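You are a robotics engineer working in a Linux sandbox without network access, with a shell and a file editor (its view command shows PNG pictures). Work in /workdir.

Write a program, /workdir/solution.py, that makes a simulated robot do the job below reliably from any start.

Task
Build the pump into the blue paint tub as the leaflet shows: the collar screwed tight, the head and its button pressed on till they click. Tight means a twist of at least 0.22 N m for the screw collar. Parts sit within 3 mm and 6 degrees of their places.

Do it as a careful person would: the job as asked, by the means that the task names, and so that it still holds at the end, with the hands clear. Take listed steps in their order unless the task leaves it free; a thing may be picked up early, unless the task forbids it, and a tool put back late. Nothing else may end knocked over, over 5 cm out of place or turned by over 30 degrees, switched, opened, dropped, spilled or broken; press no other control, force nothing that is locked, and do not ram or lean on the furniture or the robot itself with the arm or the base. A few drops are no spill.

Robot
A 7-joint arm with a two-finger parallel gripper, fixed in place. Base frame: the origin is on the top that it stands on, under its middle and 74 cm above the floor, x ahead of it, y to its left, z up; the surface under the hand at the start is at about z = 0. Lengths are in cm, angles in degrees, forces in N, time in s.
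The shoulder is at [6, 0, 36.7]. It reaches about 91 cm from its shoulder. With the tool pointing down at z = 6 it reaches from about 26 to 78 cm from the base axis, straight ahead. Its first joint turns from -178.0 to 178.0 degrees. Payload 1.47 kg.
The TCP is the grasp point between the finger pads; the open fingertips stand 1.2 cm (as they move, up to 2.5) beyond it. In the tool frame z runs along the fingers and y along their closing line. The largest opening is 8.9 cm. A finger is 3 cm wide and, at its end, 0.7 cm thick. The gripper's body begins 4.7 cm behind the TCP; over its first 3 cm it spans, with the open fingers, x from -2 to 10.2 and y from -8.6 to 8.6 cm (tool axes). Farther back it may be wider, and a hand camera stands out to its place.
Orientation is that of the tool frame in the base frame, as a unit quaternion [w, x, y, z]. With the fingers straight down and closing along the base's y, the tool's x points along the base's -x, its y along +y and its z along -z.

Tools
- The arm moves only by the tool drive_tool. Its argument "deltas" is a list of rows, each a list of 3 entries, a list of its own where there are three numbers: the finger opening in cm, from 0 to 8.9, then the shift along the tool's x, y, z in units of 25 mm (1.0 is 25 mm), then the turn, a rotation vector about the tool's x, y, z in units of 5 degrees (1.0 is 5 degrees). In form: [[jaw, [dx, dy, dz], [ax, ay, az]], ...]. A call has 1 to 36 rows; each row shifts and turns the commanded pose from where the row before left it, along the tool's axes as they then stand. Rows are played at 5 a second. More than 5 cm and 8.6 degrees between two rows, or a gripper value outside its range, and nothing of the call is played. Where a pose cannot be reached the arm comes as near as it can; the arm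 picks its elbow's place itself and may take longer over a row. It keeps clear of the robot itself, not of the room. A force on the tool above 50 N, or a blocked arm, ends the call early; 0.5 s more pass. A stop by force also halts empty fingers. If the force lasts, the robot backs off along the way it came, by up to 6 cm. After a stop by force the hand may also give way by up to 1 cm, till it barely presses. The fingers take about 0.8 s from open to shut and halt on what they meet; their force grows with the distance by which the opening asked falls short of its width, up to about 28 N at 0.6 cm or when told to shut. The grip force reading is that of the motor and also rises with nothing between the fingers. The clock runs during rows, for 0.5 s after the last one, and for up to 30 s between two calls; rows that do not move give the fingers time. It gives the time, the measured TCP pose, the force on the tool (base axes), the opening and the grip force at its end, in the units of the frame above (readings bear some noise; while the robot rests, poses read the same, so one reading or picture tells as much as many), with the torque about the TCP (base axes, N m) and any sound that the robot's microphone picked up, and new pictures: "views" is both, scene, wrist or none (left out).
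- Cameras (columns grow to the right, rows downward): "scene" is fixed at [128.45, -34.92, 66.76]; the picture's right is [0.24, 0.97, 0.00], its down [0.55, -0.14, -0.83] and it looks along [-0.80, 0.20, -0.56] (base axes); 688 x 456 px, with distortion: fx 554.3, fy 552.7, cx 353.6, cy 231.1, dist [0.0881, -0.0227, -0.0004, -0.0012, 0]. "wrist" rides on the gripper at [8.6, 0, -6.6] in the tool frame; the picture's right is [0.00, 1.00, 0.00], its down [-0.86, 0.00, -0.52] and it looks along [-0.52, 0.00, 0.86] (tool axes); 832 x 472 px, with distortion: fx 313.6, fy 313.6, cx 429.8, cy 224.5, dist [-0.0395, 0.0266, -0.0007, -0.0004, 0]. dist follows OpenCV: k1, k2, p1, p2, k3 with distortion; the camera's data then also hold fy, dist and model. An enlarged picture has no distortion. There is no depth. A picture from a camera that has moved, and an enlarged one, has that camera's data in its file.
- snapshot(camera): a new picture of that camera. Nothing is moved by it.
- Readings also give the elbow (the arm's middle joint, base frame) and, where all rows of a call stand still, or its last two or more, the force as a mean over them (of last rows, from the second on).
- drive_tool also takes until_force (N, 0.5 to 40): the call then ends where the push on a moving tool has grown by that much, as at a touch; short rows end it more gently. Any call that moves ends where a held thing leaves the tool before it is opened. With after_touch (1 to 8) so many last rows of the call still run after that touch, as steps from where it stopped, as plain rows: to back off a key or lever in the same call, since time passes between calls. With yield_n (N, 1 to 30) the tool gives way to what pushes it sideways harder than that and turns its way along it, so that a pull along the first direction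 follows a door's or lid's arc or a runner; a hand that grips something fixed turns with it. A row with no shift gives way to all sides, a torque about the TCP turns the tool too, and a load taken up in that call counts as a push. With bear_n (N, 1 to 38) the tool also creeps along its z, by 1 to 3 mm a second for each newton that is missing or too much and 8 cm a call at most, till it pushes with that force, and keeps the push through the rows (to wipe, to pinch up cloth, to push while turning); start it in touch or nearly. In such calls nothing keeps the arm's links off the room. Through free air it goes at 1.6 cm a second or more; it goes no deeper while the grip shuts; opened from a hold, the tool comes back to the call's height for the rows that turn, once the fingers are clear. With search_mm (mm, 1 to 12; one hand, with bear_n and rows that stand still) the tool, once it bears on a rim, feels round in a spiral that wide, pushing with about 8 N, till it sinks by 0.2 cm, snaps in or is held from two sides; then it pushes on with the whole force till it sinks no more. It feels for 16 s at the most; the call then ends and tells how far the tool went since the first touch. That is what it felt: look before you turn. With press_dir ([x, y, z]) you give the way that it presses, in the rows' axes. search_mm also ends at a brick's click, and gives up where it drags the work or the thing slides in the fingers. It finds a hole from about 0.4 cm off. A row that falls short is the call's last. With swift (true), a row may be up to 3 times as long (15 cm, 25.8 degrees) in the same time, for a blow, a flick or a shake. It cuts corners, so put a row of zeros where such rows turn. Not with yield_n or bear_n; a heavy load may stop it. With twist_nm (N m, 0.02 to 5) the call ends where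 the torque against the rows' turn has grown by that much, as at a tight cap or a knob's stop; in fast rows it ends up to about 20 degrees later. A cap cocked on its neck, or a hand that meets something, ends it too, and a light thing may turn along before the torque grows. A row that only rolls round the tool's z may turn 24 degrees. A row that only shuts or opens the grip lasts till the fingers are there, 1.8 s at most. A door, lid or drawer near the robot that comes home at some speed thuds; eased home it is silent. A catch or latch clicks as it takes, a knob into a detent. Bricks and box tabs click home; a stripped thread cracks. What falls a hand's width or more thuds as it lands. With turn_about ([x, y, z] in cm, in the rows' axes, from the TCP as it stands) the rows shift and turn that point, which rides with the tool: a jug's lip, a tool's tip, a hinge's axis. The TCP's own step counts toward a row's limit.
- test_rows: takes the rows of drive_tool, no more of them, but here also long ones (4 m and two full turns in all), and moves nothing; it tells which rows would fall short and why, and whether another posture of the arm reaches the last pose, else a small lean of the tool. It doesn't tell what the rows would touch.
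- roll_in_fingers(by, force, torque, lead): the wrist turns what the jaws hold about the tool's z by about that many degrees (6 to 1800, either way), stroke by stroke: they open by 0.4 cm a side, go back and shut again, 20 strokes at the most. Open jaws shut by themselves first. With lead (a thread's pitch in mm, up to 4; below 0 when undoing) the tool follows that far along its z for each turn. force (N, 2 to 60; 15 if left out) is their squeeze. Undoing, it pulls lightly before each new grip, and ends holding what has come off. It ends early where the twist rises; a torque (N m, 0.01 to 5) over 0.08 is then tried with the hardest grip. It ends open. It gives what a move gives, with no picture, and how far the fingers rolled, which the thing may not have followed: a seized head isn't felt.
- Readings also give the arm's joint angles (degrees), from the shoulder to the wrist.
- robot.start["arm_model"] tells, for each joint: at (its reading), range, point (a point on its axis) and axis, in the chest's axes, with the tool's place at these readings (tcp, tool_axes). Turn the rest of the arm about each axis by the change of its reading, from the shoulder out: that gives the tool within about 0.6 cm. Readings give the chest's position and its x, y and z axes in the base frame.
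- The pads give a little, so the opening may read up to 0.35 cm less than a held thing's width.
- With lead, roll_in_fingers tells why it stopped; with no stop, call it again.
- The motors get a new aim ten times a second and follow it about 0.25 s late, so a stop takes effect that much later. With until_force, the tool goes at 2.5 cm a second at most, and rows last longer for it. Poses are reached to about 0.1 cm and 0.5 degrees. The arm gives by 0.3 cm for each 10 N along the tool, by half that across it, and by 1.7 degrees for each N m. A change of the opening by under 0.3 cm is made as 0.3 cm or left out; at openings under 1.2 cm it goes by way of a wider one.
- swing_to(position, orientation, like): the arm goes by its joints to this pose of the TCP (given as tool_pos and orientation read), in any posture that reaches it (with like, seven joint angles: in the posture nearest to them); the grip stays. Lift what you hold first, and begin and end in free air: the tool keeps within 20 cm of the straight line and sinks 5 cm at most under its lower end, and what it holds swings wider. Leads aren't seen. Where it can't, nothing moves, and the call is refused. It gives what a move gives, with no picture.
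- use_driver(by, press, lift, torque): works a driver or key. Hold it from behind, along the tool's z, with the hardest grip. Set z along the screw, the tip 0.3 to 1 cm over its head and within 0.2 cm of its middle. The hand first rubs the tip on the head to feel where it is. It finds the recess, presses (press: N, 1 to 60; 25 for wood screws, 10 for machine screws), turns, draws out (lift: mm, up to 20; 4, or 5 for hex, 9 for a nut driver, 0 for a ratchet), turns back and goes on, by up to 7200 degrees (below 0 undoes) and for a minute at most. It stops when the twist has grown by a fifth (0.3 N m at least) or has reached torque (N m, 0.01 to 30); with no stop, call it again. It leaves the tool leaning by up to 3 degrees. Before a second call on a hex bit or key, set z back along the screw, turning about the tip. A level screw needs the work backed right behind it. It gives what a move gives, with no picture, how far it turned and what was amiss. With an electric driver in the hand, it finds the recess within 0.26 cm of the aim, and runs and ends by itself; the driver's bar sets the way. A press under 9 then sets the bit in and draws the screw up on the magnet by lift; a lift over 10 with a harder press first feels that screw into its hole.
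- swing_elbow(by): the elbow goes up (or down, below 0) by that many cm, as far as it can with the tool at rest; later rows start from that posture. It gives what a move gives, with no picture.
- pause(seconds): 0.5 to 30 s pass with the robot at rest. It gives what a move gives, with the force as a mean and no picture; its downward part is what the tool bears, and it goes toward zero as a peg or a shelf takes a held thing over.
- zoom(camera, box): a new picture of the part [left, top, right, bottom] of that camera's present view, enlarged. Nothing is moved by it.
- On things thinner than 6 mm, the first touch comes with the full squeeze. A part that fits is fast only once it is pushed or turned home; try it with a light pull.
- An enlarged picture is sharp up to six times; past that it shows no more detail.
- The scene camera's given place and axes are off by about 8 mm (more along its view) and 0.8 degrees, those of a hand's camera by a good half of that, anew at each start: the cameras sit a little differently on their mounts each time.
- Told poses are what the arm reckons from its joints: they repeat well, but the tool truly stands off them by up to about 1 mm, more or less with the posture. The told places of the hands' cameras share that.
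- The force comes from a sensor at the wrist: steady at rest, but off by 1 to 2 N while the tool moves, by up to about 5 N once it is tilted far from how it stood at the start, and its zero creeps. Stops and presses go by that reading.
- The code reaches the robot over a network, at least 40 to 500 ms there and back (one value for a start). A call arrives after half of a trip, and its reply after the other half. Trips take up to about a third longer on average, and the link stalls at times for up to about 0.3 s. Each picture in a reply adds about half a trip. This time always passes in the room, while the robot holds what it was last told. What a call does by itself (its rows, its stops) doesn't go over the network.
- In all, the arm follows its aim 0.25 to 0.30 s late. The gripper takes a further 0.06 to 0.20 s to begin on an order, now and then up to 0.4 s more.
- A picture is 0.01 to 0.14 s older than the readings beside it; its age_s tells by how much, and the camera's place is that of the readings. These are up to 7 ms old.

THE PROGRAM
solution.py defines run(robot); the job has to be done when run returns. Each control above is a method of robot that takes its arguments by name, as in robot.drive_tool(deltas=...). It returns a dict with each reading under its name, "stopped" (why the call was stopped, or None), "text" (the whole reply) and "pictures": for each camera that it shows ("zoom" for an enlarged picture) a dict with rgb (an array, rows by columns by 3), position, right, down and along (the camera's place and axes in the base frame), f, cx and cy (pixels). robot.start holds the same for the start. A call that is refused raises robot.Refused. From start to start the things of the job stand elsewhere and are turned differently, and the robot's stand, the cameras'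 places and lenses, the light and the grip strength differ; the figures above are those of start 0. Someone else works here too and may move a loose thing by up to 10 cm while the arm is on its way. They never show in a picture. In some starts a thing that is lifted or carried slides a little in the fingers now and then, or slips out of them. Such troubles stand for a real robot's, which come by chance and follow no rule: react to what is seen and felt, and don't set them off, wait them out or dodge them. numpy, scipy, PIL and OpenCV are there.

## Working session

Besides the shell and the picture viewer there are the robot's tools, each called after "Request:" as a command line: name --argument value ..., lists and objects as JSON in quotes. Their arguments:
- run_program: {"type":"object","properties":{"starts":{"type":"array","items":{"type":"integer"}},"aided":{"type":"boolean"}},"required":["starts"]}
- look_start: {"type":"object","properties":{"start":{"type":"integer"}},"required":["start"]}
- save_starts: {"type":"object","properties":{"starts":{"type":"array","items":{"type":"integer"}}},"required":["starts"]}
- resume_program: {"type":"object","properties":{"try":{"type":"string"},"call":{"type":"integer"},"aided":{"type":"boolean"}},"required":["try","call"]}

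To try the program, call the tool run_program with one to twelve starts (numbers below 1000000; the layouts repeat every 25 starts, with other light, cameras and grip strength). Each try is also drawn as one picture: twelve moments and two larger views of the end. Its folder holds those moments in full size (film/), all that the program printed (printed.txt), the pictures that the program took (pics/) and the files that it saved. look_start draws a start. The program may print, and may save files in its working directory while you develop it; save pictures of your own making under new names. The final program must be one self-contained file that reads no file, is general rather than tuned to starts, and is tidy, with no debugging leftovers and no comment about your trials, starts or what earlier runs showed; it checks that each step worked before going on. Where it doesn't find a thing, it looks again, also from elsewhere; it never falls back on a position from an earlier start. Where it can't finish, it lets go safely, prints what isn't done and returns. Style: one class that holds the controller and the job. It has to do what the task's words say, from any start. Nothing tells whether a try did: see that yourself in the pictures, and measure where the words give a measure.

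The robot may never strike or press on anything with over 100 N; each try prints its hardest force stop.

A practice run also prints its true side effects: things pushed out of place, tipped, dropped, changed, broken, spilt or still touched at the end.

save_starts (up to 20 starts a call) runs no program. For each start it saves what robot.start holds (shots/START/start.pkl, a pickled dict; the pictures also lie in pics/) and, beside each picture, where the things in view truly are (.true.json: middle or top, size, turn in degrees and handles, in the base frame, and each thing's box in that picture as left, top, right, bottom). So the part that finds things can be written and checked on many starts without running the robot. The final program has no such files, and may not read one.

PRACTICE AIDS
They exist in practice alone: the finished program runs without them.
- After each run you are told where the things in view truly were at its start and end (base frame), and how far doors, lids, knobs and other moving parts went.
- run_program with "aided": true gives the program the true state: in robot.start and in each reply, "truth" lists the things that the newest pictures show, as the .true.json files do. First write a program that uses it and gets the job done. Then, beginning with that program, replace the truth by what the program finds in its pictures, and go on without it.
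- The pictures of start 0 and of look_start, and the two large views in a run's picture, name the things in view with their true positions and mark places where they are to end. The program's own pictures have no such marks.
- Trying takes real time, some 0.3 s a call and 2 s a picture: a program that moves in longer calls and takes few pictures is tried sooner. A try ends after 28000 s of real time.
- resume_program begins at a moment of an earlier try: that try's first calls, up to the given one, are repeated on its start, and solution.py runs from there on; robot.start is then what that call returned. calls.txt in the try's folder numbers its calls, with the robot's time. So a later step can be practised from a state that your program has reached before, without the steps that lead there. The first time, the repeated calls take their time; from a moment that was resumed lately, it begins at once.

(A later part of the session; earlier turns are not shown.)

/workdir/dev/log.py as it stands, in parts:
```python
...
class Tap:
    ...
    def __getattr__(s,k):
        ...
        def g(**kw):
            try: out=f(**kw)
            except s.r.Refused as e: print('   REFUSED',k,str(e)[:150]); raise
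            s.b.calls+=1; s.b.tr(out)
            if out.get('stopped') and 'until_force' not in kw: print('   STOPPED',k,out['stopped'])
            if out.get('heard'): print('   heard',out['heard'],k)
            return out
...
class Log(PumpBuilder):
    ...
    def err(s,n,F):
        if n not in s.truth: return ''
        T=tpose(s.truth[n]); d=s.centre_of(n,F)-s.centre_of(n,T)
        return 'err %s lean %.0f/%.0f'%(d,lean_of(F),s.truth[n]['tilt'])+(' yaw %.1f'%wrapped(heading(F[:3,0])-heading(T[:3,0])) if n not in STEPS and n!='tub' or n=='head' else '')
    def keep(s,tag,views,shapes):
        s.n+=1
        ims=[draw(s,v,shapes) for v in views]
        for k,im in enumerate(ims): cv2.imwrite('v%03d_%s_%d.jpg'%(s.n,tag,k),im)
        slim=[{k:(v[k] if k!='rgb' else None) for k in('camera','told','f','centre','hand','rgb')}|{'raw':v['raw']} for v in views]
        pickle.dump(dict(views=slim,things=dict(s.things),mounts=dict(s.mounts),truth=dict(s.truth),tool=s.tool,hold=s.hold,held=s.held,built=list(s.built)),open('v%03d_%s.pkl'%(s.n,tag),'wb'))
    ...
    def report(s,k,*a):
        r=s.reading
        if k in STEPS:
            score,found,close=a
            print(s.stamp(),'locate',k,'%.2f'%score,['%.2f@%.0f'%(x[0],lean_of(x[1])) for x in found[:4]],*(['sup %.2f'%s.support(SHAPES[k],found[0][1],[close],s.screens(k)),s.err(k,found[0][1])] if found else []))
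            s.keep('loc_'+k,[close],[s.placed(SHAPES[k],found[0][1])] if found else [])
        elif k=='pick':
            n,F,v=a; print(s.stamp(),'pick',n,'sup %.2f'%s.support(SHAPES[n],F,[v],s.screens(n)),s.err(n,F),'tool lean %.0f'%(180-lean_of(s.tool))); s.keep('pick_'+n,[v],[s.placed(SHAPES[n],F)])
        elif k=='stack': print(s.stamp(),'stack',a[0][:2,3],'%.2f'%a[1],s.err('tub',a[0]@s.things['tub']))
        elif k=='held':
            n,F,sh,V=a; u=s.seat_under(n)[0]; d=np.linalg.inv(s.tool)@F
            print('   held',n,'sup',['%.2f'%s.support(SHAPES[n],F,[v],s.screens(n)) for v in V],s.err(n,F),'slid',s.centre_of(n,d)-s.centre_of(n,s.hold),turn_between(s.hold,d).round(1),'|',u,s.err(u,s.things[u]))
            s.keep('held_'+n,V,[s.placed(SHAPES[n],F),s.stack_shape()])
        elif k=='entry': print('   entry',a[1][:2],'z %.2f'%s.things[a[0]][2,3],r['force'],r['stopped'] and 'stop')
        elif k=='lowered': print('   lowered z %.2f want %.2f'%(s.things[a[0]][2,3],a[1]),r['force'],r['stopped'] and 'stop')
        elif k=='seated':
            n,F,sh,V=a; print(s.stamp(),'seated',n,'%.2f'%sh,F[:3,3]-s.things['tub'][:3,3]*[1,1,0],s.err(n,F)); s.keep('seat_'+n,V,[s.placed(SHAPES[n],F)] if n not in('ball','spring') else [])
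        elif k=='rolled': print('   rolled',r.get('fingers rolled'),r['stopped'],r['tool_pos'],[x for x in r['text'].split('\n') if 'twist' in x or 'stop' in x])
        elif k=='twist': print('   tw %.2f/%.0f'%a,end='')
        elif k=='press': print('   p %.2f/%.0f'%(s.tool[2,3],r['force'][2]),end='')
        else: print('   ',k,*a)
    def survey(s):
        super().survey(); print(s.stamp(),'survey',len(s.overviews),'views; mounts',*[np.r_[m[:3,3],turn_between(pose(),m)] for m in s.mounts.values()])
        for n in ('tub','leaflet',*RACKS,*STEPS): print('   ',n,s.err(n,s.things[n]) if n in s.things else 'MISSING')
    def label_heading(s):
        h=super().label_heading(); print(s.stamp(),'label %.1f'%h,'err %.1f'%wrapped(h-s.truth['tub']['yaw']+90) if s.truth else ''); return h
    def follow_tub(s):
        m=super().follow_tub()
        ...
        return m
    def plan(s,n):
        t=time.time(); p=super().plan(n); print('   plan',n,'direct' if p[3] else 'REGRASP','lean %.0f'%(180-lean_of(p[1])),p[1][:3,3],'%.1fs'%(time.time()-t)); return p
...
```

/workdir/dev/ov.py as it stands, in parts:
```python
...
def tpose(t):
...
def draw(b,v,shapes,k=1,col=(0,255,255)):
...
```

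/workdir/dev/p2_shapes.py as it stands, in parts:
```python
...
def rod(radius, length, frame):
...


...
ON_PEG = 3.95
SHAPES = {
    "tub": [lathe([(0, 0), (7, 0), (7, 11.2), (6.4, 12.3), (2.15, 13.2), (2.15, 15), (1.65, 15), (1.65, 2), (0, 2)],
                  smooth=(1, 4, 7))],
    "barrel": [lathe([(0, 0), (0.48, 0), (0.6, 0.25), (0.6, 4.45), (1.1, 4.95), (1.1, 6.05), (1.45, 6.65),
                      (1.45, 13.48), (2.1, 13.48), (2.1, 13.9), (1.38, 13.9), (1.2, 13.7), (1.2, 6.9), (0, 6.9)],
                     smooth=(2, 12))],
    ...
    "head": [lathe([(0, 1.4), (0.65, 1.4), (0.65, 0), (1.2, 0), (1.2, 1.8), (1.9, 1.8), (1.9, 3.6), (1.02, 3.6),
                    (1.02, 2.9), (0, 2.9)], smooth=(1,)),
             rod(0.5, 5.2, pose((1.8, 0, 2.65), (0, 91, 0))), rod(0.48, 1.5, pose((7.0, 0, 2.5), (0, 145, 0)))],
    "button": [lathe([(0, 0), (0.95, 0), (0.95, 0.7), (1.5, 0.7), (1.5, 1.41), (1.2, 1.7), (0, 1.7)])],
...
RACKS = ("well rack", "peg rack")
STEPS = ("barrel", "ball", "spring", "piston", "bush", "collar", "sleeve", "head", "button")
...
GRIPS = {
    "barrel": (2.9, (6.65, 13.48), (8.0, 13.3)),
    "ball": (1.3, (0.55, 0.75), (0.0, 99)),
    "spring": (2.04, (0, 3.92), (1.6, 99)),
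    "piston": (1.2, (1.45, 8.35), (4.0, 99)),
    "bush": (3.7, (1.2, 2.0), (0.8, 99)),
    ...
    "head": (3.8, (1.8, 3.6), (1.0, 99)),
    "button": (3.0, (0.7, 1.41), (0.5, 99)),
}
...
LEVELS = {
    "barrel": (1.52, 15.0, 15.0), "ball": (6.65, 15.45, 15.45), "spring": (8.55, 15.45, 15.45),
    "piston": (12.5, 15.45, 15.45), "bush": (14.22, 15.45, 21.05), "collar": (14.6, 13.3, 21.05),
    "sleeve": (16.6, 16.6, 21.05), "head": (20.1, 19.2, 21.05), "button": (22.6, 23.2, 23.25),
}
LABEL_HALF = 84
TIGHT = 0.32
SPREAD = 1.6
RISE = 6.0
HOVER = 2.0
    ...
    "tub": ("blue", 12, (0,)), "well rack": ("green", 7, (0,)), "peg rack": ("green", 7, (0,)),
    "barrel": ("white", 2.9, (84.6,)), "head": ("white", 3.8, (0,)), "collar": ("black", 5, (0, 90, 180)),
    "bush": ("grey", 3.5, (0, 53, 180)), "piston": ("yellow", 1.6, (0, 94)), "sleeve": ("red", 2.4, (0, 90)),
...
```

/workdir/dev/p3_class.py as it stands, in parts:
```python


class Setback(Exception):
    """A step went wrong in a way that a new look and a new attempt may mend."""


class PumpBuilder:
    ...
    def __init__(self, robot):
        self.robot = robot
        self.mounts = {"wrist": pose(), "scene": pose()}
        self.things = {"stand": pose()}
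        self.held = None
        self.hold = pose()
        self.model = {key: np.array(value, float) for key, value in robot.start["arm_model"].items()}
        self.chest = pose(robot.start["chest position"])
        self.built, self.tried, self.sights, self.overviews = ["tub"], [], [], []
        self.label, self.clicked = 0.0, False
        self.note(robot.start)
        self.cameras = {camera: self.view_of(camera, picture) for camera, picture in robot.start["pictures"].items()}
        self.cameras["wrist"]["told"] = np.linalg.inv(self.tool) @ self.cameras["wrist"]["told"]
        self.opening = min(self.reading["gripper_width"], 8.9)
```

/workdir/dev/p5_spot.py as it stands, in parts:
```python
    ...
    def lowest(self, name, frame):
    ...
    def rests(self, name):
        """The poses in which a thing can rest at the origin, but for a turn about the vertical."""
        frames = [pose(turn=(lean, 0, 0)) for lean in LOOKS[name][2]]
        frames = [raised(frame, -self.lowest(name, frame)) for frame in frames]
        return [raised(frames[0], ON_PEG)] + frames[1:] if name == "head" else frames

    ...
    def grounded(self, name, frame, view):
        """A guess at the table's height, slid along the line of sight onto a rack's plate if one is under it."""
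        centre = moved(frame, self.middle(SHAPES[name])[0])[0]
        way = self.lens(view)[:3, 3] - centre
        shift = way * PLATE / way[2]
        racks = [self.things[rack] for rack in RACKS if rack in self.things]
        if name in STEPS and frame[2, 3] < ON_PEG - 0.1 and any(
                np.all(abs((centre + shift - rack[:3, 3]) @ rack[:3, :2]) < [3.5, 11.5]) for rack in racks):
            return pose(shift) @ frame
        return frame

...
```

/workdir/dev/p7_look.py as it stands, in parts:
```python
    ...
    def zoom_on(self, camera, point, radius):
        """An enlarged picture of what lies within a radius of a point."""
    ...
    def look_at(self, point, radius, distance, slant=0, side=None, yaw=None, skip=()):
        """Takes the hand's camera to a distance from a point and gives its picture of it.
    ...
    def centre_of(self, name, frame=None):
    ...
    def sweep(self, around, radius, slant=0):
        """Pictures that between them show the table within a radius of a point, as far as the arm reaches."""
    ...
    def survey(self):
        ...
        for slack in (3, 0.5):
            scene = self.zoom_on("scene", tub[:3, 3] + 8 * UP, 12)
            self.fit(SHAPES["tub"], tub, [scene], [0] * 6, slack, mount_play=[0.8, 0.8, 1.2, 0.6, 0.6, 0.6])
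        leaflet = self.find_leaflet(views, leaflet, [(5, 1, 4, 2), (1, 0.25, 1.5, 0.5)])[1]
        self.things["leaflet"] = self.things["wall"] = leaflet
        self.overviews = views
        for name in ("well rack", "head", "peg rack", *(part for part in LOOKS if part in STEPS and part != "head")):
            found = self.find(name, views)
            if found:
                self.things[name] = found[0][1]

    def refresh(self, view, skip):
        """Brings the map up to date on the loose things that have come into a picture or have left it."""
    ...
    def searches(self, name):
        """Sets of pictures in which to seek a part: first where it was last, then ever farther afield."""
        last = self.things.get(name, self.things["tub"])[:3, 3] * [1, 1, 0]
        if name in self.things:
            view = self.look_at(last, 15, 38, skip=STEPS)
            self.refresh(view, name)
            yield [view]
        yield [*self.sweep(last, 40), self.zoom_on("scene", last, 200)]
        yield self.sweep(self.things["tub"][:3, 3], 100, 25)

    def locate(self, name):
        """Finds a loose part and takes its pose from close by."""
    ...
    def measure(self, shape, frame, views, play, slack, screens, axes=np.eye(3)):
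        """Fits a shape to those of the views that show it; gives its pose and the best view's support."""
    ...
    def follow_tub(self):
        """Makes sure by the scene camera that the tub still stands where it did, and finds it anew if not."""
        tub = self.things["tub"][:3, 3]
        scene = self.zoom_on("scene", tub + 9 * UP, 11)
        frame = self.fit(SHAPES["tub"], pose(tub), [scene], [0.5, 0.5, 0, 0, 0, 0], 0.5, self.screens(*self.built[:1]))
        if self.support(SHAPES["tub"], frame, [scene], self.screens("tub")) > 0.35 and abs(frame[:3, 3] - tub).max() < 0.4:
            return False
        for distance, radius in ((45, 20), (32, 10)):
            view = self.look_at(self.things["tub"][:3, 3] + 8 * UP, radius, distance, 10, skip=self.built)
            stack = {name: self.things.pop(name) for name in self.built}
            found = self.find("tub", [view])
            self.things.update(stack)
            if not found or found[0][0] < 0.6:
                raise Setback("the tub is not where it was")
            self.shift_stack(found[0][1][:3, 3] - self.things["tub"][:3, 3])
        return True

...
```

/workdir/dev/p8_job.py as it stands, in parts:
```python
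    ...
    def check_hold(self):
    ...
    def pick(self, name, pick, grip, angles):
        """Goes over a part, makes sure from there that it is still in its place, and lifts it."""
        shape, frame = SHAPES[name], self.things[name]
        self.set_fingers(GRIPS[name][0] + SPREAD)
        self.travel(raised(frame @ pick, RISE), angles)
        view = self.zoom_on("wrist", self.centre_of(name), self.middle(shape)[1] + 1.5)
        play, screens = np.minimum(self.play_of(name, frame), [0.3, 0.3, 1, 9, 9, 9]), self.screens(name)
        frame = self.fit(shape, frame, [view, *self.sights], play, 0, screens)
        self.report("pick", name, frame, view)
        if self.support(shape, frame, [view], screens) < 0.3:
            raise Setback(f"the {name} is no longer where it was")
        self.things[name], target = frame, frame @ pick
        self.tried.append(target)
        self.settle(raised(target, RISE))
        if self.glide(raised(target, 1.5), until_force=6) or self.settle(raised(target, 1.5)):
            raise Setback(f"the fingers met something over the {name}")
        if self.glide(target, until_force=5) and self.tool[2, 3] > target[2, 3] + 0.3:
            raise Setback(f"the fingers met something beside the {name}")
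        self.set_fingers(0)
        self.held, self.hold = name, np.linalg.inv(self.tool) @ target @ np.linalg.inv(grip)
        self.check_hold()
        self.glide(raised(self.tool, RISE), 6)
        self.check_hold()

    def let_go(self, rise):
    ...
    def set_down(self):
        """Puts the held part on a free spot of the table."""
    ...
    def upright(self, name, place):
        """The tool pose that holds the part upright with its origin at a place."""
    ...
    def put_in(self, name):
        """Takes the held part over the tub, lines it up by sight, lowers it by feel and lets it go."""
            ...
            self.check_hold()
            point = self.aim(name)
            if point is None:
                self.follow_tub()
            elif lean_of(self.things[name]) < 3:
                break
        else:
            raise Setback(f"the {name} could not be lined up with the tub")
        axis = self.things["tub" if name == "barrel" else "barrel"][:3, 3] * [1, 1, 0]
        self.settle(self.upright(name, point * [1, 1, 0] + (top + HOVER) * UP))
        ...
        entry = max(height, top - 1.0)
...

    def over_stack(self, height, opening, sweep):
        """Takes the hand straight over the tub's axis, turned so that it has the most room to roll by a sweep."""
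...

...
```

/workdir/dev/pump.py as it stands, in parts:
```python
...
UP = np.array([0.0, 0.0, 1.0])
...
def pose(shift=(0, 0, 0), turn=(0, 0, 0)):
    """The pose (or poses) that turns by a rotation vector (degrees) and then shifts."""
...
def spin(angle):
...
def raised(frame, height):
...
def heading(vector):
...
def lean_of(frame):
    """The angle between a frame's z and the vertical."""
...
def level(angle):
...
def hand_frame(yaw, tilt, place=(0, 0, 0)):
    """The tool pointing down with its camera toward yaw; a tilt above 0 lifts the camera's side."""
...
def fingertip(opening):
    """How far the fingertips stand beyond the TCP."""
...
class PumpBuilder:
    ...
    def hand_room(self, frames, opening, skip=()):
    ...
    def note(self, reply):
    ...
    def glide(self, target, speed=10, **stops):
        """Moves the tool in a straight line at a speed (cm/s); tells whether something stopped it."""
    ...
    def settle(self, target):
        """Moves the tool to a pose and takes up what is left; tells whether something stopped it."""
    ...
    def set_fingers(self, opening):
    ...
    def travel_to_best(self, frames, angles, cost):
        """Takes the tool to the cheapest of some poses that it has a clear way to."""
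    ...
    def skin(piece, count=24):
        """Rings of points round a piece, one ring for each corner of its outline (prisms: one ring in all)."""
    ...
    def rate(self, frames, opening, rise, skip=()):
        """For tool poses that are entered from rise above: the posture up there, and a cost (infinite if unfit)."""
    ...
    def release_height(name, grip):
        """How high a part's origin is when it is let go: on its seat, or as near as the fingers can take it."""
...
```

View /workdir/viz/a.png

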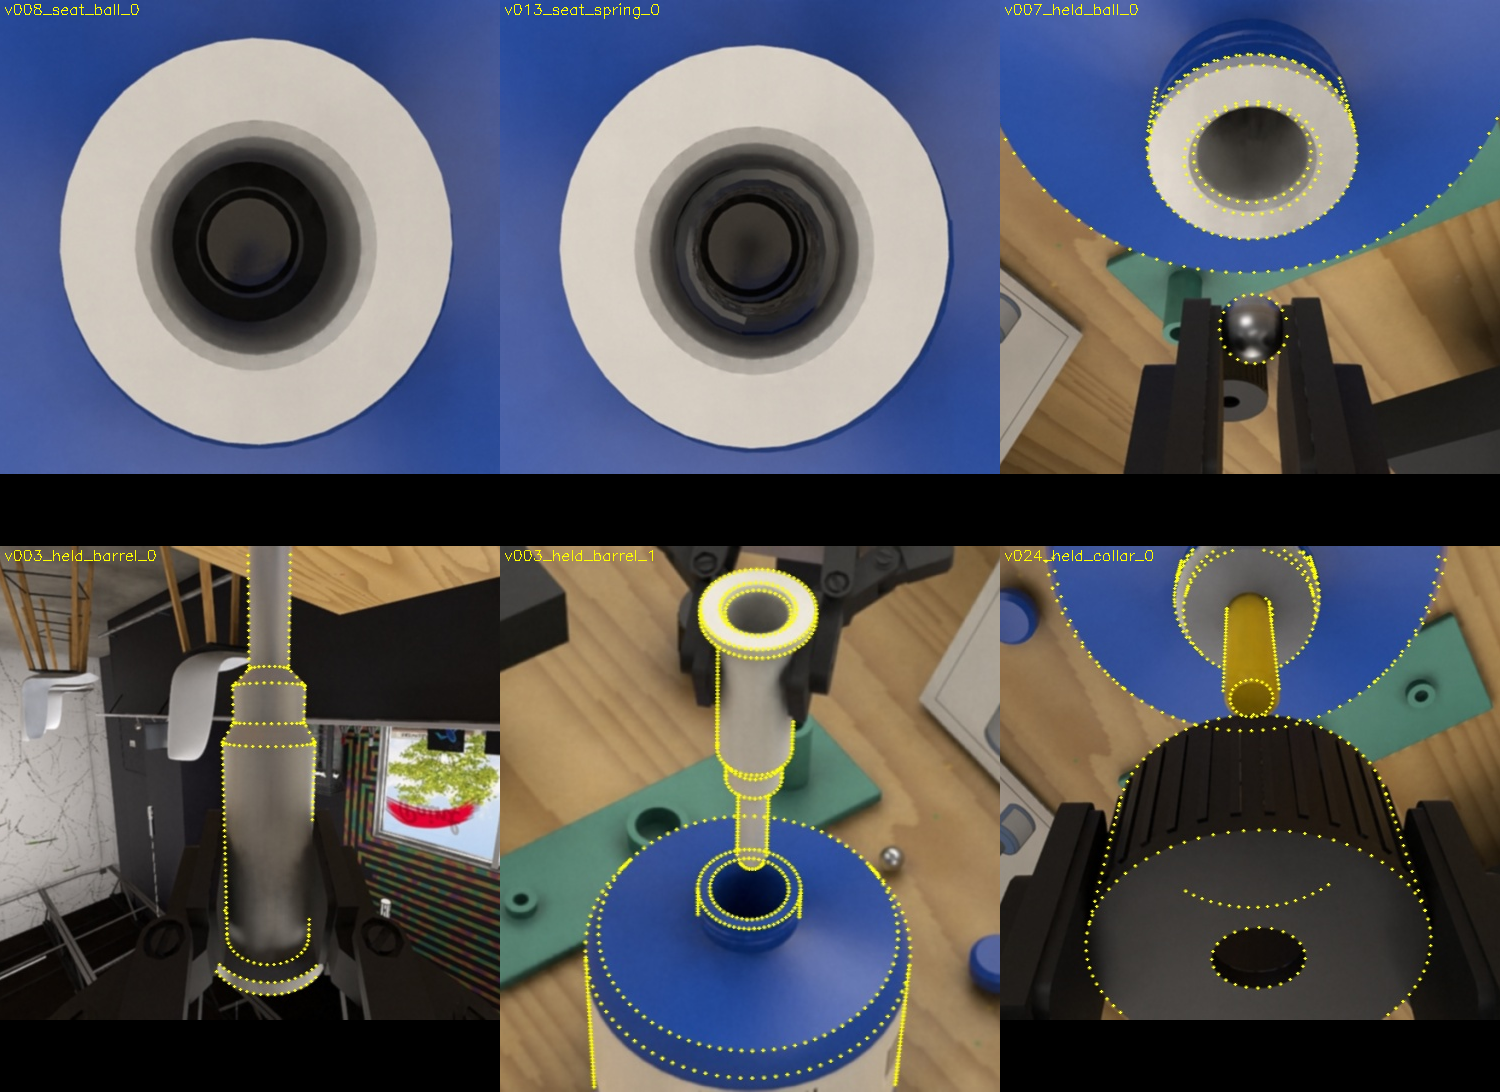

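```bash
cd /workdir/dev; python - <<'E'
s=open('p2_shapes.py').read()
s=s.replace('''(1.02, 2.9), (0, 2.9)], smooth=(1,)),
             rod(0.5, 5.2, pose((1.8, 0, 2.65), (0, 91, 0))), rod(0.48, 1.5, pose((7.0, 0, 2.5), (0, 145, 0)))],''','''(1.02, 2.9), (0, 2.9)], smooth=(1, 8)),
             rod(0.5, 5.47, pose((1.5, 0, 2.47), (0, 94.1, 0))), rod(0.5, 1.5, pose((6.96, 0, 2.08), (0, 145, 0)))],''')
s=s.replace('"button": (3.0, (0.7, 1.41), (0.5, 99))','"button": (3.0, (0.7, 1.41), (0.78, 99))')
s=s.replace('"head": ("white", 3.8, (0,))','"head": ("white", 3.8, (0, 90, 180, 270))')
s=s.replace("TIGHT = 0.32","TIGHT = 0.3")
s=s.replace('LABEL_HALF','FASTENED = {"collar": 13.6, "head": 19.6, "button": 22.5}\nLABEL_HALF')
open('p2_shapes.py','w').write(s)
s=open('p5_spot.py').read()
s=s.replace('''        return [raised(frames[0], ON_PEG)] + frames[1:] if name == "head" else frames''','''        return frames + [pose(ON_PEG * UP, (0, 3, 0))] * (name == "head")''')
s=s.replace("frame[2, 3] < ON_PEG - 0.1 and","self.lowest(name, frame) < 1 and")
open('p5_spot.py','w').write(s)
s=open('p7_look.py').read()
s=s.replace('''            if found:
                self.things[name] = found[0][1]

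    def refresh''','''            if found and found[0][0] > 0.6:
                self.things[name] = found[0][1]

    def refresh''')
s=s.replace('''        yield [*self.sweep(last, 40), self.zoom_on("scene", last, 200)]
        yield self.sweep(self.things["tub"][:3, 3], 100, 25)
''','''        tub = self.things["tub"][:3, 3]
        yield [self.zoom_on("scene", last, 200), *self.sweep(last, 25)]
        yield self.sweep(tub, 54, 20)
        yield self.sweep(tub, 90)
''')
open('p7_look.py','w').write(s)

s=open('p8_job.py').read()
a=s.index("        axis = self.things["); b=s.index("    def over_stack")
s=s[:a]+'''        place = point * [1, 1, 0]
        self.settle(self.upright(name, place + (top + HOVER) * UP))
        height = self.release_height(name, np.linalg.inv(self.hold))
        entry = max(height, top - 0.8)
        for offset in [0 * UP, *(0.15 * level(np.arange(0, 360, 90.0))), *(0.3 * level(np.arange(30, 360, 60.0)))]:
            self.settle(self.upright(name, place + offset + (top + 0.4) * UP))
            self.check_hold()
            entered = self.lower(self.upright(name, place + offset + entry * UP), 14)
            self.report("entry", name, offset)
            if entered:
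                break
            self.ease_off()
        else:
            raise Setback(f"the {name} did not go in")
        if name in ("barrel", "piston", "bush", "collar"):
            place = self.things["tub" if name == "barrel" else "barrel"][:3, 3] * [1, 1, 0]
        else:
            place = self.things[name][:3, 3] * [1, 1, 0]
        if name == "head":
            self.lower(self.upright(name, place + (FASTENED[name] - 0.6) * UP), HARDEST)
        elif height < entry:
            self.lower(self.upright(name, place + height * UP), 12)
        self.report("lowered", name, height)
        self.ease_off()
        self.check_hold()
        if self.things[name][2, 3] > height + 0.5:
            raise Setback(f"the {name} stuck on its way down")
        self.let_go(max(5.0, top + 3 - height) if name != "barrel" else RISE)

    def felt(self):
        return np.array(self.reading["force"]) - self.zero

    def nudge(self, shift, turn=0):
        """A small shift (base axes) and roll of the tool, and a rest for steady readings."""
        rows = [[self.opening, (shift @ self.tool[:3, :3] / 2.5).tolist(), [0, 0, turn / 5]]]
        self.note(self.robot.drive_tool(deltas=rows + [[self.opening, [0, 0, 0], [0, 0, 0]]] * 2))

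    def lower(self, target, most):
        """Lowers the tool to a pose and tells whether it got there or something clicked.

        Where it meets something, it presses on in small steps up to the force most, and gives way sideways.
        """
        if abs(self.felt()[2]) < 2.5 or self.tool[2, 3] > target[2, 3] + 1.1:
            self.note(self.robot.pause(seconds=0.5))
        free = self.felt()[2] < 2
        for _ in range(60):
            before = self.tool[2, 3]
            if free:
                self.glide(target, until_force=4)
            else:
                self.nudge(self.felt() * [0.012, 0.012, 0] - 0.12 * UP)
                target = pose((self.tool[:3, 3] - target[:3, 3]) * [1, 1, 0]) @ target
                self.report("press")
            if self.clicked or self.tool[2, 3] < target[2, 3] + 0.15:
                return True
            if self.felt()[2] > most or not free and self.reading["stopped"]:
                break
            free = not free and self.felt()[2] < 1 and before - self.tool[2, 3] > 0.08
        return False

    def ease_off(self):
        for _ in range(5):
            if self.felt()[2] < 2:
                break
            self.nudge(self.felt() * [0.012, 0.012, 0.04])

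    def seated(self, name, height):
        """Looks whether a part sits on the tub's axis, upright and at a height; if so, notes its pose."""
        axis = self.things["barrel" if "barrel" in self.built else "tub"][:3, 3] * [1, 1, 0]
        guess = pose(axis + height * UP) @ spin(self.label)
        if name in ("ball", "spring"):
            views, screens = [self.look_at(axis + LEVELS[name][2] * UP, 2.5, 18, skip=[*self.built, name])], []
        else:
            point = axis + (height + self.skin(SHAPES[name][0])[..., 2].max() - 1) * UP
            views, screens = [self.zoom_on("wrist", point, 5), self.zoom_on("scene", point, 7)], self.screens(name)
        play = [0.2, 0.2, 0.3, 3, 3, 5 * (name == "head")]
        frame, shown = self.measure(SHAPES[name], guess, views, play, 0.4, screens)
        self.report("seated", name, frame, shown, views)
        if name in ("ball", "spring"):
            frame = guess
        off = frame[:3, 3] - guess[:3, 3]
        if shown < 0.45 or np.hypot(*off[:2]) > 0.45 or abs(off[2]) > 0.4 or lean_of(frame) > 7:
            return False
        self.things[name] = frame
        return True

'''+s[b:]
s=s.replace('''        if abs(self.felt()[2]) < 2.5 or self.tool[2, 3] > target[2, 3] + 1.1:
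            self.note(self.robot.pause(seconds=0.5))
''','')
s=s.replace('''            self.check_hold()
            entered =''','''            self.check_hold()
            self.tare()
            entered =''')
s=s.replace('''    def felt(self):''','''    def tare(self):
        self.zero = np.array(self.note(self.robot.pause(seconds=0.5))["force"])

    def felt(self):''')
a=s.index("    def over_stack"); 
s=s[:a]+'''    def over_stack(self, name, height, opening, sweep=0):
        """Takes the hand over a built part, turned so that it has room to roll by a sweep; gives its pose at height."""
        place = self.things[name][:3, 3] * [1, 1, 0] + height * UP
        frames = hand_frame(np.arange(0, 360, 15.0), 0, place)
        angles, cost = self.rate(frames, opening, RISE, STEPS)
        room = np.min([self.hand_room(frames @ spin(turn), opening, STEPS) for turn in np.linspace(-sweep, sweep, 9)], 0)
        cost += 1 / room.clip(0.05, 3) + abs(angles - self.angles).max(1) / 200
        self.set_fingers(opening)
        self.travel_to_best(raised(frames, RISE), angles, cost)
        target = hand_frame(heading(self.tool[:3, 0]), 0, place)
        self.settle(raised(target, RISE))
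        return target

    def screw_collar(self):
        """Rolls the collar down its thread, then twists it tight while bearing on it so that the tub stays put."""
        opening = GRIPS["collar"][0] + 1.4
        target = self.over_stack("collar", self.things["collar"][2, 3] + 3.3, opening, 70)
        if self.glide(target, until_force=6):
            raise Setback("the fingers met something beside the collar")
        for _ in range(9):
            self.settle(target)
            reply = self.note(self.robot.roll_in_fingers(by=180, force=15, torque=0.12, lead=4))
            self.report("rolled", reply)
            target = raised(target, -0.4 * reply["fingers rolled"] / 360)
            if reply["stopped"]:
                break
        self.settle(target)
        self.tare()
        slack, twist = self.reading["torque"][2], 0.0
        self.set_fingers(0)
        for _ in range(45):
            push = self.felt()[2]
            turn = 0 if push < 7 else 1 if twist > 0.1 else 3
            self.nudge(self.felt() * [0.008, 0.008, 0] - np.clip((12 - push) / 30, -0.1, 0.2) * UP, turn)
            twist = min(self.reading["torque"][2], self.note(self.robot.pause(seconds=0.5))["torque"][2]) - slack
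            self.report("twist", twist, push)
            if twist > TIGHT:
                break
        self.ease_off()
        self.set_fingers(opening)
        self.glide(raised(target, RISE), 6)
        if twist <= TIGHT:
            raise Setback("the collar did not come tight")

    def press_home(self, name):
        """Presses on the head or the button with the fingertips, ever harder, till it clicks."""
        opening = 1.2 if name == "head" else 0.0
        above = self.skin(SHAPES[name][0])[..., 2].max() + fingertip(opening)
        target = self.over_stack(name, FASTENED[name] + above, opening)
        self.settle(raised(target, 1.8))
        self.tare()
        self.lower(raised(target, -0.8), HARDEST)
        self.ease_off()
        self.glide(raised(target, RISE))

    # The job

    def back_off(self):
        """After a setback: up from whatever is near, and no part left in the fingers."""
        if self.held:
            try:
                self.check_hold()
            except Setback:
                self.things.pop(self.held)
                self.lost[self.held], self.held = self.tool[:3, 3], None
        if not self.held and self.opening == 0:
            self.set_fingers(self.reading["gripper_width"] + SPREAD)
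        if self.hand_room(self.tool[None], self.opening)[0] < 4 or self.held:
            self.glide(raised(self.tool, RISE + 2), 6, until_force=15)
        if self.held:
            self.set_down()

    def fetch(self, name):
        """Picks a part up in a grip in which it can go in; if it lies badly for that, sets it down elsewhere first."""
        for _ in range(5):
            self.locate(name)
            *grip, direct = self.plan(name)
            self.pick(name, *grip)
            if direct:
                return
            self.set_down()
        raise Setback(f"no grip on the {name} lets it go in")

    def in_place(self, name):
        return any(self.seated(name, height) for height in self.heights(name))

    def heights(self, name):
        loose, fast = LEVELS[name][0], FASTENED.get(name, LEVELS[name][0])
        return np.arange(fast, loose + 0.1, 0.5)[::1 if self.clicked else -1]

    def build_in(self, name):
        """One attempt at a step of the leaflet."""
        self.follow_tub()
        if name == "head" and not self.near_seat:
            self.label = self.label_heading()
        if self.near_seat:
            self.look_at(self.things["tub"][:3, 3] + (LEVELS[name][2] + 1) * UP, 5, 22, 35, skip=STEPS)
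        if not (self.near_seat and self.in_place(name)):
            self.near_seat = self.clicked = False
            self.fetch(name)
            self.put_in(name)
            if not self.in_place(name):
                raise Setback(f"the {name} is not seen in its place")
        if name == "collar":
            self.screw_collar()
        elif name in FASTENED and not self.clicked:
            self.press_home(name)
            if not self.clicked:
                raise Setback(f"the {name} did not click")
        else:
            return
        if not self.seated(name, FASTENED[name]):
            raise Setback(f"the {name} is not seen all the way down")

    def build(self):
        self.survey()
        for name in STEPS:
            self.tried, self.near_seat, self.clicked = [], False, False
            for _ in range(5):
                try:
                    self.build_in(name)
                    break
                except Setback as setback:
                    print(f"{name}: {setback}")
                    self.back_off()
            else:
                raise Setback(f"the {name} is not built in")
            self.built.append(name)
        self.glide(raised(self.tool, 10))
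'''
s=s.replace('''        place = point * [1, 1, 0]
        self.settle(self.upright(name, place + (top + HOVER) * UP))
''','''        place, self.near_seat = point * [1, 1, 0], True
        self.settle(self.upright(name, place + (top + HOVER) * UP))
''')
open('p8_job.py','w').write(s)
s=open('p2_shapes.py').read()
s=s.replace("SPREAD =","HARDEST = 45\nSPREAD =")
open('p2_shapes.py','w').write(s)
s=open('p3_class.py').read()
s=s.replace("self.label, self.clicked = 0.0, False","self.label, self.clicked, self.near_seat, self.zero, self.lost = 0.0, False, False, np.zeros(3), {}")
open('p3_class.py','w').write(s)
s=open('p7_look.py').read()
s=s.replace('''        last = self.things.get(name, self.things["tub"])[:3, 3] * [1, 1, 0]
        if name in self.things:
''','''        last = self.things[name][:3, 3] if name in self.things else self.lost.get(name, self.things["tub"][:3, 3])
        last = last * [1, 1, 0]
        if name in self.things or name in self.lost:
''')
open('p7_look.py','w').write(s)
s=open('log.py').read()
s=s.replace("print('   REFUSED',k,str(e)[:150]); raise","print('   REFUSED',k,str(e)[:30],s.b.angles.round(),np.round(kw.get('like',0)),np.round(kw.get('position',0))); raise")
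s=s.replace("print('   p %.2f/%.0f'%(s.tool[2,3],r['force'][2]),end='')","print(' %.2f/%.0f'%(s.tool[2,3],s.felt()[2]),end='')")
s=s.replace("T=tpose(s.truth[n]); d=","T=tpose(s.truth[n])\n        if n=='head': T=pose(s.truth[n]['centre'],(0,0,s.truth[n]['yaw']-90))@pose(turn=(0,s.truth[n]['tilt'],0))@pose((-3.15,0,-1.8))\n        d=")
s=s.replace("        for n in ('tub','leaflet',*RACKS,*STEPS): print('   ',n,s.err(n,s.things[n]) if n in s.things else 'MISSING')",
"""        for n in ('tub','leaflet',*RACKS,*STEPS):
            if n not in s.things: print('   ',n,'MISSING')
            elif n in s.truth and (np.linalg.norm(s.centre_of(n)-s.centre_of(n,tpose(s.truth[n])))>.6 or n=='tub'): print('   ',n,s.err(n,s.things[n]))
        s.keep('survey',s.overviews,[])""")
s=s.replace("    def plan(s,n):","""    def seated(s,n,h):
        ok=super().seated(n,h)
        if not ok: print('   NOT SEATED')
        if n=='barrel' and ok and s.truth: s.keep('bore',[s.look_at(s.things[n][:3,3]*[1,1,0]+15.45*UP,2.5,18,skip=['tub',n])],[])
        return ok
    def plan(s,n):""")
s=s.replace("ims=[draw(s,v,shapes) for v in views]","ims=[draw(s,v,shapes) for v in views] if tag!='survey' else []")
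open('log.py','w').write(s)
E
cat > ../solution.py <<'E'
import sys; sys.path.insert(0,'/workdir/dev')
from log import run
E
python build.py; python -c "import log"
```

```text
(no output)
```

Request:
run_program --starts '[0,1,5,10]' --aided true

```text
start 0: the program ran to its end; ended at 1001 s after 715 calls; force stops 0; side effects: none; picture: runs/016_start0/film.png
truly, at the start (base frame, cm): blue paint tub middle [40.7, -32.8, 7.5], turned -64.0 degrees; pump barrel middle [60.8, -30.5, 1.9], turned 139.0 degrees; valve ball middle [76.6, -27.6, 0.7], turned -174.0 degrees; pump spring middle [34.3, 1.8, 1.0], turned 162.0 degrees; pump piston middle [39.6, -50.4, 4.3], turned -101.0 degrees; guide bush middle [48.3, -11.6, 1.0], turned -126.0 degrees; lock sleeve middle [39.3, 4.3, 1.3], turned -55.0 degrees; screw collar middle [58.2, -23.1, 1.5], turned -138.0 degrees; pump head middle [22.8, -18.1, 5.6], turned -107.0 degrees; blue button middle [58.9, -52.4, 0.9], turned -86.0 degrees; leaflet middle [15.8, -37.1, 13.3], turned 137.0 degrees; peg rack middle [28.2, -11.4, 2.7], turned 163.0 degrees
truly, at the end (base frame, cm): blue paint tub middle [40.7, -32.7, 7.5], turned -64.0 degrees; blue button middle [58.9, -52.4, 0.9], turned -86.0 degrees; well rack middle [53.8, -41.0, 2.4], turned 135.0 degrees
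|1191] stack [-0.    0.01] 0.93 err [0.14 0.03 0.01] lean 0/0
   held head sup ['0.80', '0.66'] err [ 0.12 -0.06  0.03] lean 0/1 yaw 0.1 slid [-0.04  0.06 -0.12] [ 0.5 -0.4  0.9] | piston err [ 0.21 -0.01 -0.08] lean 1/0
 24.24/4 24.23/4 24.14/5 24.08/7 23.78/4   entry [0. 0.] z 20.23 [1.5, -0.9, 3.3] None
 23.77/6 23.77/8 23.72/9 23.68/11 23.67/12 23.65/14 23.63/16 23.62/16 23.56/18 23.56/19 23.54/21   heard snap drive_tool
 23.13/16   lowered z 19.58 want 20.10 [0.8, -0.6, 14.7] None
[631|898|1310] seated head 0.91 [ 0.1  -0.01 19.61] err [ 0.09 -0.09  0.04] lean 2/2 yaw 0.9
[638|906|1318] locate button 1.42 ['1.35@0', '0.89@180'] sup 0.87 err [ 0.11  0.   -0.03] lean 0/0
   plan button direct lean 60 [0.31 1.14 3.34] 0.2s
[642|914|1325] pick button sup 0.22 err [ 0.11 -0.   -0.03] lean 0/0 tool lean 60
button: the button is no longer where it was
[649|921|1332] tub refound err [-0.48 -0.22  0.01] lean 0/0
[655|929|1340] locate button 1.41 ['1.33@0', '0.97@180'] sup 0.77 err [ 0.18 -0.03 -0.12] lean 0/0
   plan button direct lean 60 [0.31 1.14 3.34] 0.1s
[660|936|1347] pick button sup 0.16 err [ 0.18 -0.03 -0.13] lean 0/0 tool lean 60
button: the button is no longer where it was
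[667|943|1353] tub refound err [-0.45 -0.25  0.01] lean 0/0
[673|950|1360] locate button 1.41 ['1.36@0', '0.98@180'] sup 0.82 err [ 0.17 -0.03 -0.05] lean 0/0
   plan button direct lean 60 [0.31 1.14 3.34] 0.2s
[678|958|1366] pick button sup 0.17 err [ 0.16 -0.03 -0.05] lean 0/0 tool lean 60
button: the button is no longer where it was
[685|965|1373] tub refound err [-0.48 -0.24  0.01] lean 0/0
[691|972|1380] locate button 1.41 ['1.35@0', '0.98@180'] sup 0.81 err [ 0.16 -0.01 -0.1 ] lean 0/0
   plan button direct lean 60 [0.31 1.14 3.34] 0.2s
[697|980|1387] pick button sup 0.17 err [ 0.16 -0.01 -0.1 ] lean 0/0 tool lean 60
button: the button is no longer where it was
[704|987|1394] tub refound err [ 0.12 -0.02  0.01] lean 0/0
[710|994|1401] locate button 1.41 ['1.35@0', '0.91@180'] sup 0.82 err [ 0.18 -0.04 -0.07] lean 0/0
   plan button direct lean 60 [0.31 1.14 3.34] 0.2s
[715|1001|1406] pick button sup 0.16 err [ 0.18 -0.04 -0.06] lean 0/0 tool lean 60
button: the button is no longer where it was
Traceback (most recent call last):
  File "/workdir/dev/log.py", line 78, in run
    try: b.build(); print(b.stamp(),'DONE')
         ~~~~~~~^^
  File "/workdir/dev/pump.py", line 1472, in build
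    raise Setback(f"the {name} is not built in")
pump.Setback: the button is not built in

start 1: the program ran to its end; ended at 809 s after 512 calls; force stops 0; side effects: none; picture: runs/016_start1/film.png
truly, at the start (base frame, cm): blue paint tub middle [51.9, 22.8, 7.5], turned 56.0 degrees; pump barrel middle [28.4, 46.8, 1.5], turned 85.0 degrees; valve ball middle [19.4, 25.3, 0.7], turned -131.0 degrees; pump spring middle [83.7, 28.6, 2.0], turned 119.0 degrees; pump piston middle [34.3, 15.5, 4.3], turned -106.0 degrees; guide bush middle [51.8, 41.9, 1.0], turned 155.0 degrees; lock sleeve middle [74.2, 9.3, 1.3], turned -153.0 degrees; screw collar middle [16.7, 48.5, 1.5], turned -4.0 degrees; pump head middle [74.3, 33.2, 5.6], turned 85.0 degrees; blue button middle [18.0, 31.8, 0.9], turned 52.0 degrees
truly, at the end (base frame, cm): blue paint tub middle [52.0, 22.8, 7.5], turned 55.0 degrees; lock sleeve middle [52.1, 22.9, 17.9], turned 177.0 degrees; screw collar middle [52.0, 22.8, 15.1], turned 64.0 degrees; pump head middle [54.8, 21.2, 21.4], turned 58.0 degrees; blue button middle [52.2, 23.0, 23.4], turned -111.0 degrees
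lar 0.91 [-0.03  0.09 13.52] err [ 0.08  0.1  -0.08] lean 0/0
[340|570|1003] locate sleeve 1.21 ['1.24@0', '0.77@90', '0.77@90'] sup 0.96 err [0.11 0.01 0.05] lean 0/0
   plan sleeve direct lean 0 [0. 0. 3.] 0.5s
[344|577|1010] pick sleeve sup 0.95 err [0.12 0.01 0.03] lean 0/0 tool lean 0
[357|595|1029] stack [0.03 0.01] 0.91 err [0.14 0.02 0.02] lean 0/0
   held sleeve sup ['0.88', '0.15'] err [0.13 0.06 0.04] lean 0/0 slid [-0.02 -0.04  0.03] [-0.1 -0.1 -0. ] | piston err [ 0.13  0.   -0.05] lean 1/0
   entry [0. 0.] z 20.22 [0.6, -0.5, -0.1] None
   lowered z 16.61 want 16.60 [0.5, -0.3, 0.0] None
[370|612|1046] seated sleeve 0.94 [ 0.01  0.17 16.5 ] err [ 0.05 -0.01 -0.1 ] lean 0/0
[379|624|1055] label -35.2 err -0.2
[385|635|1064] locate head 1.33 ['1.33@3', '0.58@88', '0.56@2', '0.53@179'] sup 0.88 err [ 0.16 -0.06  0.02] lean 3/3 yaw 0.2
   plan head direct lean 10 [0.05 0.01 3.65] 0.4s
[389|643|1069] pick head sup 0.89 err [ 0.16 -0.06  0.03] lean 3/3 yaw 0.2 tool lean 7
[407|666|1098] stack [-0.    0.01] 0.91 err [0.14 0.03 0.02] lean 0/0
   held head sup ['0.81', '0.67'] err [ 0.1   0.08 -0.06] lean 2/0 yaw 0.0 slid [-0.07 -0.07  0.08] [-0.3  1.3 -0.2] | piston err [ 0.12  0.01 -0.16] lean 1/0
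 24.52/3 24.49/4 24.46/5 24.40/7 24.37/8 24.31/9   entry [0. 0.] z 20.39 [-0.3, -1.6, 8.4] None
 23.99/6 23.99/8 23.98/9 23.97/11 23.96/12 23.94/14 23.90/15 23.88/16 23.86/18 23.85/19 23.83/20 23.81/22 23.78/23 23.77/25 23.75/26   heard snap drive_tool
 23.31/21   lowered z 19.39 want 20.10 [0.5, -1.1, 20.6] None
[445|718|1263] seated head 0.66 [ 0.05  0.1  19.52] err [-0.05 -0.15 -0.07] lean 3/3 yaw -3.0
[452|727|1273] locate button 1.41 ['1.41@0', '0.92@180'] sup 0.90 err [ 0.16 -0.05  0.  ] lean 0/0
   plan button direct lean 0 [ 0.71 -0.71  3.28] 0.1s
[456|734|1278] pick button sup 0.87 err [ 0.17 -0.04 -0.02] lean 0/0 tool lean 0
[471|755|1301] stack [ 0.01 -0.01] 0.78 err [0.14 0.02 0.02] lean 0/0
   held button sup ['0.73', '0.41'] err [ 0.05 -0.03 -0.02] lean 2/0 slid [ 0.17 -0.02  0.05] [ 0.  -1.7 -0. ] | head err [-0.04 -0.15 -0.07] lean 3/3 yaw -3.0
   entry [0. 0.] z 22.79 [0.5, -0.3, 1.4] None
   lowered z 22.79 want 22.71 [0.5, -0.3, 1.4] None
[483|769|1319] seated button 0.95 [ 0.15  0.2  22.62] err [ 0.13  0.03 -0.13] lean 2/2
 26.87/2 26.86/4 26.85/6 26.84/8 26.84/9 26.82/11 26.81/12 26.78/13 26.75/14   heard snap drive_tool
 26.69/15[511|806|1421] seated button 0.84 [ 0.    0.21 22.38] err [-0.03  0.05 -0.17] lean 2/2
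[512|809|1422] DONE

start 5: the program ran to its end; ended at 782 s after 632 calls; force stops 0; side effects: none; picture: runs/016_start5/film.png
truly, at the start (base frame, cm): blue paint tub middle [30.1, 31.4, 7.5], turned -178.0 degrees; pump barrel middle [13.9, 38.8, 1.5], turned 158.0 degrees; valve ball middle [33.4, 43.9, 0.7], turned 0.0 degrees; pump spring middle [41.6, 44.4, 2.0], turned 107.0 degrees; pump piston middle [19.7, 71.5, 4.3], turned -136.0 degrees; guide bush middle [31.2, 7.6, 1.0], turned 80.0 degrees; lock sleeve middle [26.0, -3.5, 1.3], turned 139.0 degrees; screw collar middle [14.0, 62.2, 1.5], turned -62.0 degrees; pump head middle [38.7, 14.7, 5.6], turned 4.0 degrees; blue button middle [37.2, 48.8, 0.9], turned -3.0 degrees
truly, at the end (base frame, cm): blue paint tub middle [30.1, 31.4, 7.5], turned -178.0 degrees; pump piston middle [30.0, 31.4, 16.8], turned -91.0 degrees; guide bush middle [30.0, 31.4, 15.2], turned -174.0 degrees; lock sleeve middle [26.0, -3.5, 1.3], turned 139.0 degrees; screw collar middle [30.1, 31.4, 15.7], turned -31.0 degrees; pump head middle [38.7, 14.7, 5.6], turned 4.0 degrees; blue button middle [37.2, 48.8, 0.9], turned -3.0 degrees; peg rack middle [30.5, 17.4, 2.7], turned -86.0 degrees; leaflet middle [56.7, 38.7, 13.3], turned -89.0 degrees; well rack middle [31.0, 57.0, 2.4], turned -90.0 degrees
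truly, parts that move: receipt printer lid turns from 0 (shut) to 100 (open) degrees: -0 at the start, -0 to -0 on the way, -0 at the end
61.  -1.] [-31.  32.  45.]
   REFUSED swing_to it found no way there; nothing [108.  21.   4.  77.  13.  69. -61.] [ 126.   26.    0.   62.   15.   98. -113.] [-33.  42.  45.]
   REFUSED swing_to it found no way there; nothing [108.  21.   4.  77.  13.  69. -61.] [145. -10.  -0. 112.  -7.  63.  27.] [-33.  30.  45.]
   REFUSED swing_to it found no way there; nothing [108.  21.   4.  77.  13.  69. -61.] [149.  -4.  -0. 106. -13.  68.  53.] [-35.  29.  45.]
[411|553|712] locate collar 1.43 []
collar: the collar was not found
[422|566|730] locate collar 1.38 ['1.05@0', '0.77@180', '0.48@90', '0.44@91'] sup 0.89 err [-0.09 -0.05  0.11] lean 0/0
   plan collar direct lean 0 [-0.    0.    3.01] 0.4s
[426|572|737] pick collar sup 0.92 err [-0.1  -0.05  0.12] lean 0/0 tool lean 0
[443|592|765] stack [-0.    0.03] 0.87 err [-0.09 -0.05  0.07] lean 0/0
   held collar sup ['0.80', '0.83'] err [-0.04 -0.14  0.09] lean 0/0 slid [-0.01 -0.07  0.05] [-0.1 -0.   0. ] | piston err [-0.06 -0.08 -0.04] lean 0/0
   entry [0. 0.] z 20.22 [-0.1, -0.6, -0.2] None
   lowered z 14.64 want 14.60 [1.6, -1.4, -0.2] stop
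[456|608|791] seated collar 0.93 [ 0.01 -0.02 14.65] err [-0.08 -0.08  0.05] lean 0/0
   rolled 180.0 None [30.05, 31.5, 17.78] []
   rolled 180.0 None [30.04, 31.47, 17.68] []
   STOPPED roll_in_fingers the arm has no room for the strokes
   rolled 0.0 the arm has no room for the strokes [30.14, 31.5, 17.7] ['stopped: the arm has no room for the strokes']
   tw -0.03/0   tw -0.04/6   tw -0.05/12   tw -0.05/12   tw -0.06/12   tw -0.06/12   tw -0.05/12   tw 0.03/12   tw 0.03/12   tw 0.03/13   tw 0.02/12   tw 0.03/12   tw 0.02/12   tw 0.01/12   tw 0.01/12   tw 0.00/12   tw 0.01/12   tw 0.01/12   tw 0.02/12   tw 0.01/11   tw 0.01/11   tw 0.00/11   tw -0.01/11   tw 0.00/11   tw 0.00/11   tw -0.02/11   tw -0.02/11   tw -0.03/11   tw -0.04/11   tw -0.05/10   tw -0.05/11   tw -0.05/10   tw -0.05/10   tw -0.05/10   tw -0.05/10   tw -0.05/10   tw -0.05/10   tw -0.05/10   tw -0.05/10   tw -0.05/10   tw -0.05/10   tw -0.04/10   tw -0.04/10   tw -0.04/9   tw -0.04/9collar: the collar did not come tight
collar: no clear way for the arm
collar: no clear way for the arm
collar: no clear way for the arm
Traceback (most recent call last):
  File "/workdir/dev/log.py", line 78, in run
    try: b.build(); print(b.stamp(),'DONE')
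         ~~~~~~~^^
  File "/workdir/dev/pump.py", line 1472, in build
    raise Setback(f"the {name} is not built in")
pump.Setback: the collar is not built in

start 10: the program ran to its end; ended at 653 s after 450 calls; force stops 0; side effects: none; picture: runs/016_start10/film.png
truly, at the start (base frame, cm): blue paint tub middle [54.3, -12.0, 7.5], turned -45.0 degrees; pump barrel middle [26.8, -9.9, 1.8], turned 142.0 degrees; valve ball middle [29.3, 5.8, 0.7], turned -9.0 degrees; pump spring middle [76.1, -17.6, 2.0], turned -104.0 degrees; pump piston middle [40.0, -17.4, 4.3], turned -93.0 degrees; guide bush middle [71.1, -29.8, 1.0], turned 74.0 degrees; lock sleeve middle [50.7, -36.0, 1.3], turned -136.0 degrees; screw collar middle [40.9, -6.9, 1.5], turned -45.0 degrees; pump head middle [69.6, -21.7, 5.6], turned 47.0 degrees; blue button middle [17.9, -9.1, 0.9], turned -76.0 degrees; well rack middle [34.6, 2.1, 2.4], turned -45.0 degrees; leaflet middle [60.5, 9.2, 13.3], turned -45.0 degrees
truly, at the end (base frame, cm): blue paint tub middle [54.3, -12.0, 7.5], turned -45.0 degrees; pump barrel middle [54.4, -12.0, 8.5], turned 166.0 degrees; pump piston middle [54.4, -12.0, 16.8], turned -153.0 degrees; guide bush middle [54.4, -12.0, 15.2], turned 28.0 degrees; lock sleeve middle [50.7, -36.0, 1.3], turned -136.0 degrees; screw collar middle [40.9, -6.9, 1.5], turned -45.0 degrees; pump head middle [69.6, -21.7, 5.6], turned 47.0 degrees; blue button middle [17.9, -9.1, 0.9], turned -76.0 degrees; well rack middle [34.6, 2.1, 2.4], turned -45.0 degrees; leaflet middle [60.5, 9.2, 13.3], turned -45.0 degrees; peg rack middle [61.8, -25.4, 2.7], turned -43.0 degrees
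/0 tool lean 0
[211|306|398] stack [0.02 0.02] 0.72 err [0.14 0.06 0.16] lean 0/0
   held piston sup ['0.73', '0.64'] err [0.17 0.08 0.13] lean 1/0 slid [-0.12 -0.08  0.  ] [-0.5  0.5  0. ] | barrel err [0.18 0.09 0.15] lean 0/0
   entry [0. 0.] z 14.68 [0.5, 0.1, 0.1] None
   lowered z 12.64 want 12.50 [0.4, 0.3, 0.8] stop
[224|321|425] seated piston 0.88 [-0.04 -0.02 12.57] err [0.09 0.05 0.02] lean 0/0
[232|332|437] locate bush 1.24 ['1.13@0', '0.60@50', '0.60@51', '0.37@180'] sup 0.94 err [0.19 0.06 0.15] lean 0/0
   plan bush direct lean 10 [ 0.46 -0.46  3.46] 0.2s
[236|338|444] pick bush sup 0.93 err [0.16 0.02 0.21] lean 0/0 tool lean 10
[254|361|472] stack [-0.01 -0.01] 0.74 err [0.13 0.05 0.16] lean 0/0
   held bush sup ['0.88', '0.66'] err [0.07 0.04 0.13] lean 0/0 slid [-0.01 -0.07  0.  ] [-0.3  0.2 -0.1] | piston err [0.09 0.   0.03] lean 0/0
   entry [0. 0.] z 20.28 [0.4, 0.2, 0.6] None
   lowered z 14.80 want 14.80 [0.3, 0.1, 0.7] None
[267|378|499] seated bush 0.92 [ 0.09 -0.04 14.39] err [0.12 0.01 0.19] lean 0/0
[274|388|509] locate collar 1.38 []
[284|400|525] locate collar 1.22 ['0.52@91', '0.50@90'] sup 0.23 err [ 0.51 -0.9   1.13] lean 91/0
[287|405|531] locate collar 0.64 []
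[305|432|562] locate collar 1.06 []
collar: no clear way for the arm
[317|450|582] locate collar 1.27 ['0.52@91', '0.52@89'] sup 0.29 err [1.2  0.25 1.31] lean 91/0
[321|455|587] locate collar 0.91 []
[339|484|617] locate collar 1.13 ['0.46@89', '0.40@89'] sup 0.25 err [ 0.22 -0.81  1.  ] lean 89/0
collar: no clear way for the arm
[352|504|639] locate collar 1.26 ['0.49@92', '0.41@87'] sup 0.37 err [1.13 0.41 1.28] lean 92/0
[356|510|646] locate collar 0.87 []
[374|538|675] locate collar 1.15 []
collar: no clear way for the arm
[387|560|697] locate collar 1.26 ['0.45@88', '0.44@92'] sup 0.35 err [0.79 0.26 0.85] lean 88/0
[391|566|703] locate collar 0.76 []
[409|594|734] locate collar 1.18 ['0.53@87', '0.45@93'] sup 0.30 err [ 0.4  -1.22  1.42] lean 87/0
collar: no clear way for the arm
[422|614|757] locate collar 1.20 ['0.53@92', '0.51@91'] sup 0.34 err [1.22 0.25 1.2 ] lean 92/0
[426|619|763] locate collar 0.93 []
[444|648|794] locate collar 1.19 []
collar: no clear way for the arm
Traceback (most recent call last):
  File "/workdir/dev/log.py", line 78, in run
    try: b.build(); print(b.stamp(),'DONE')
         ~~~~~~~^^
  File "/workdir/dev/pump.py", line 1472, in build
    raise Setback(f"the {name} is not built in")
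pump.Setback: the collar is not built in
```

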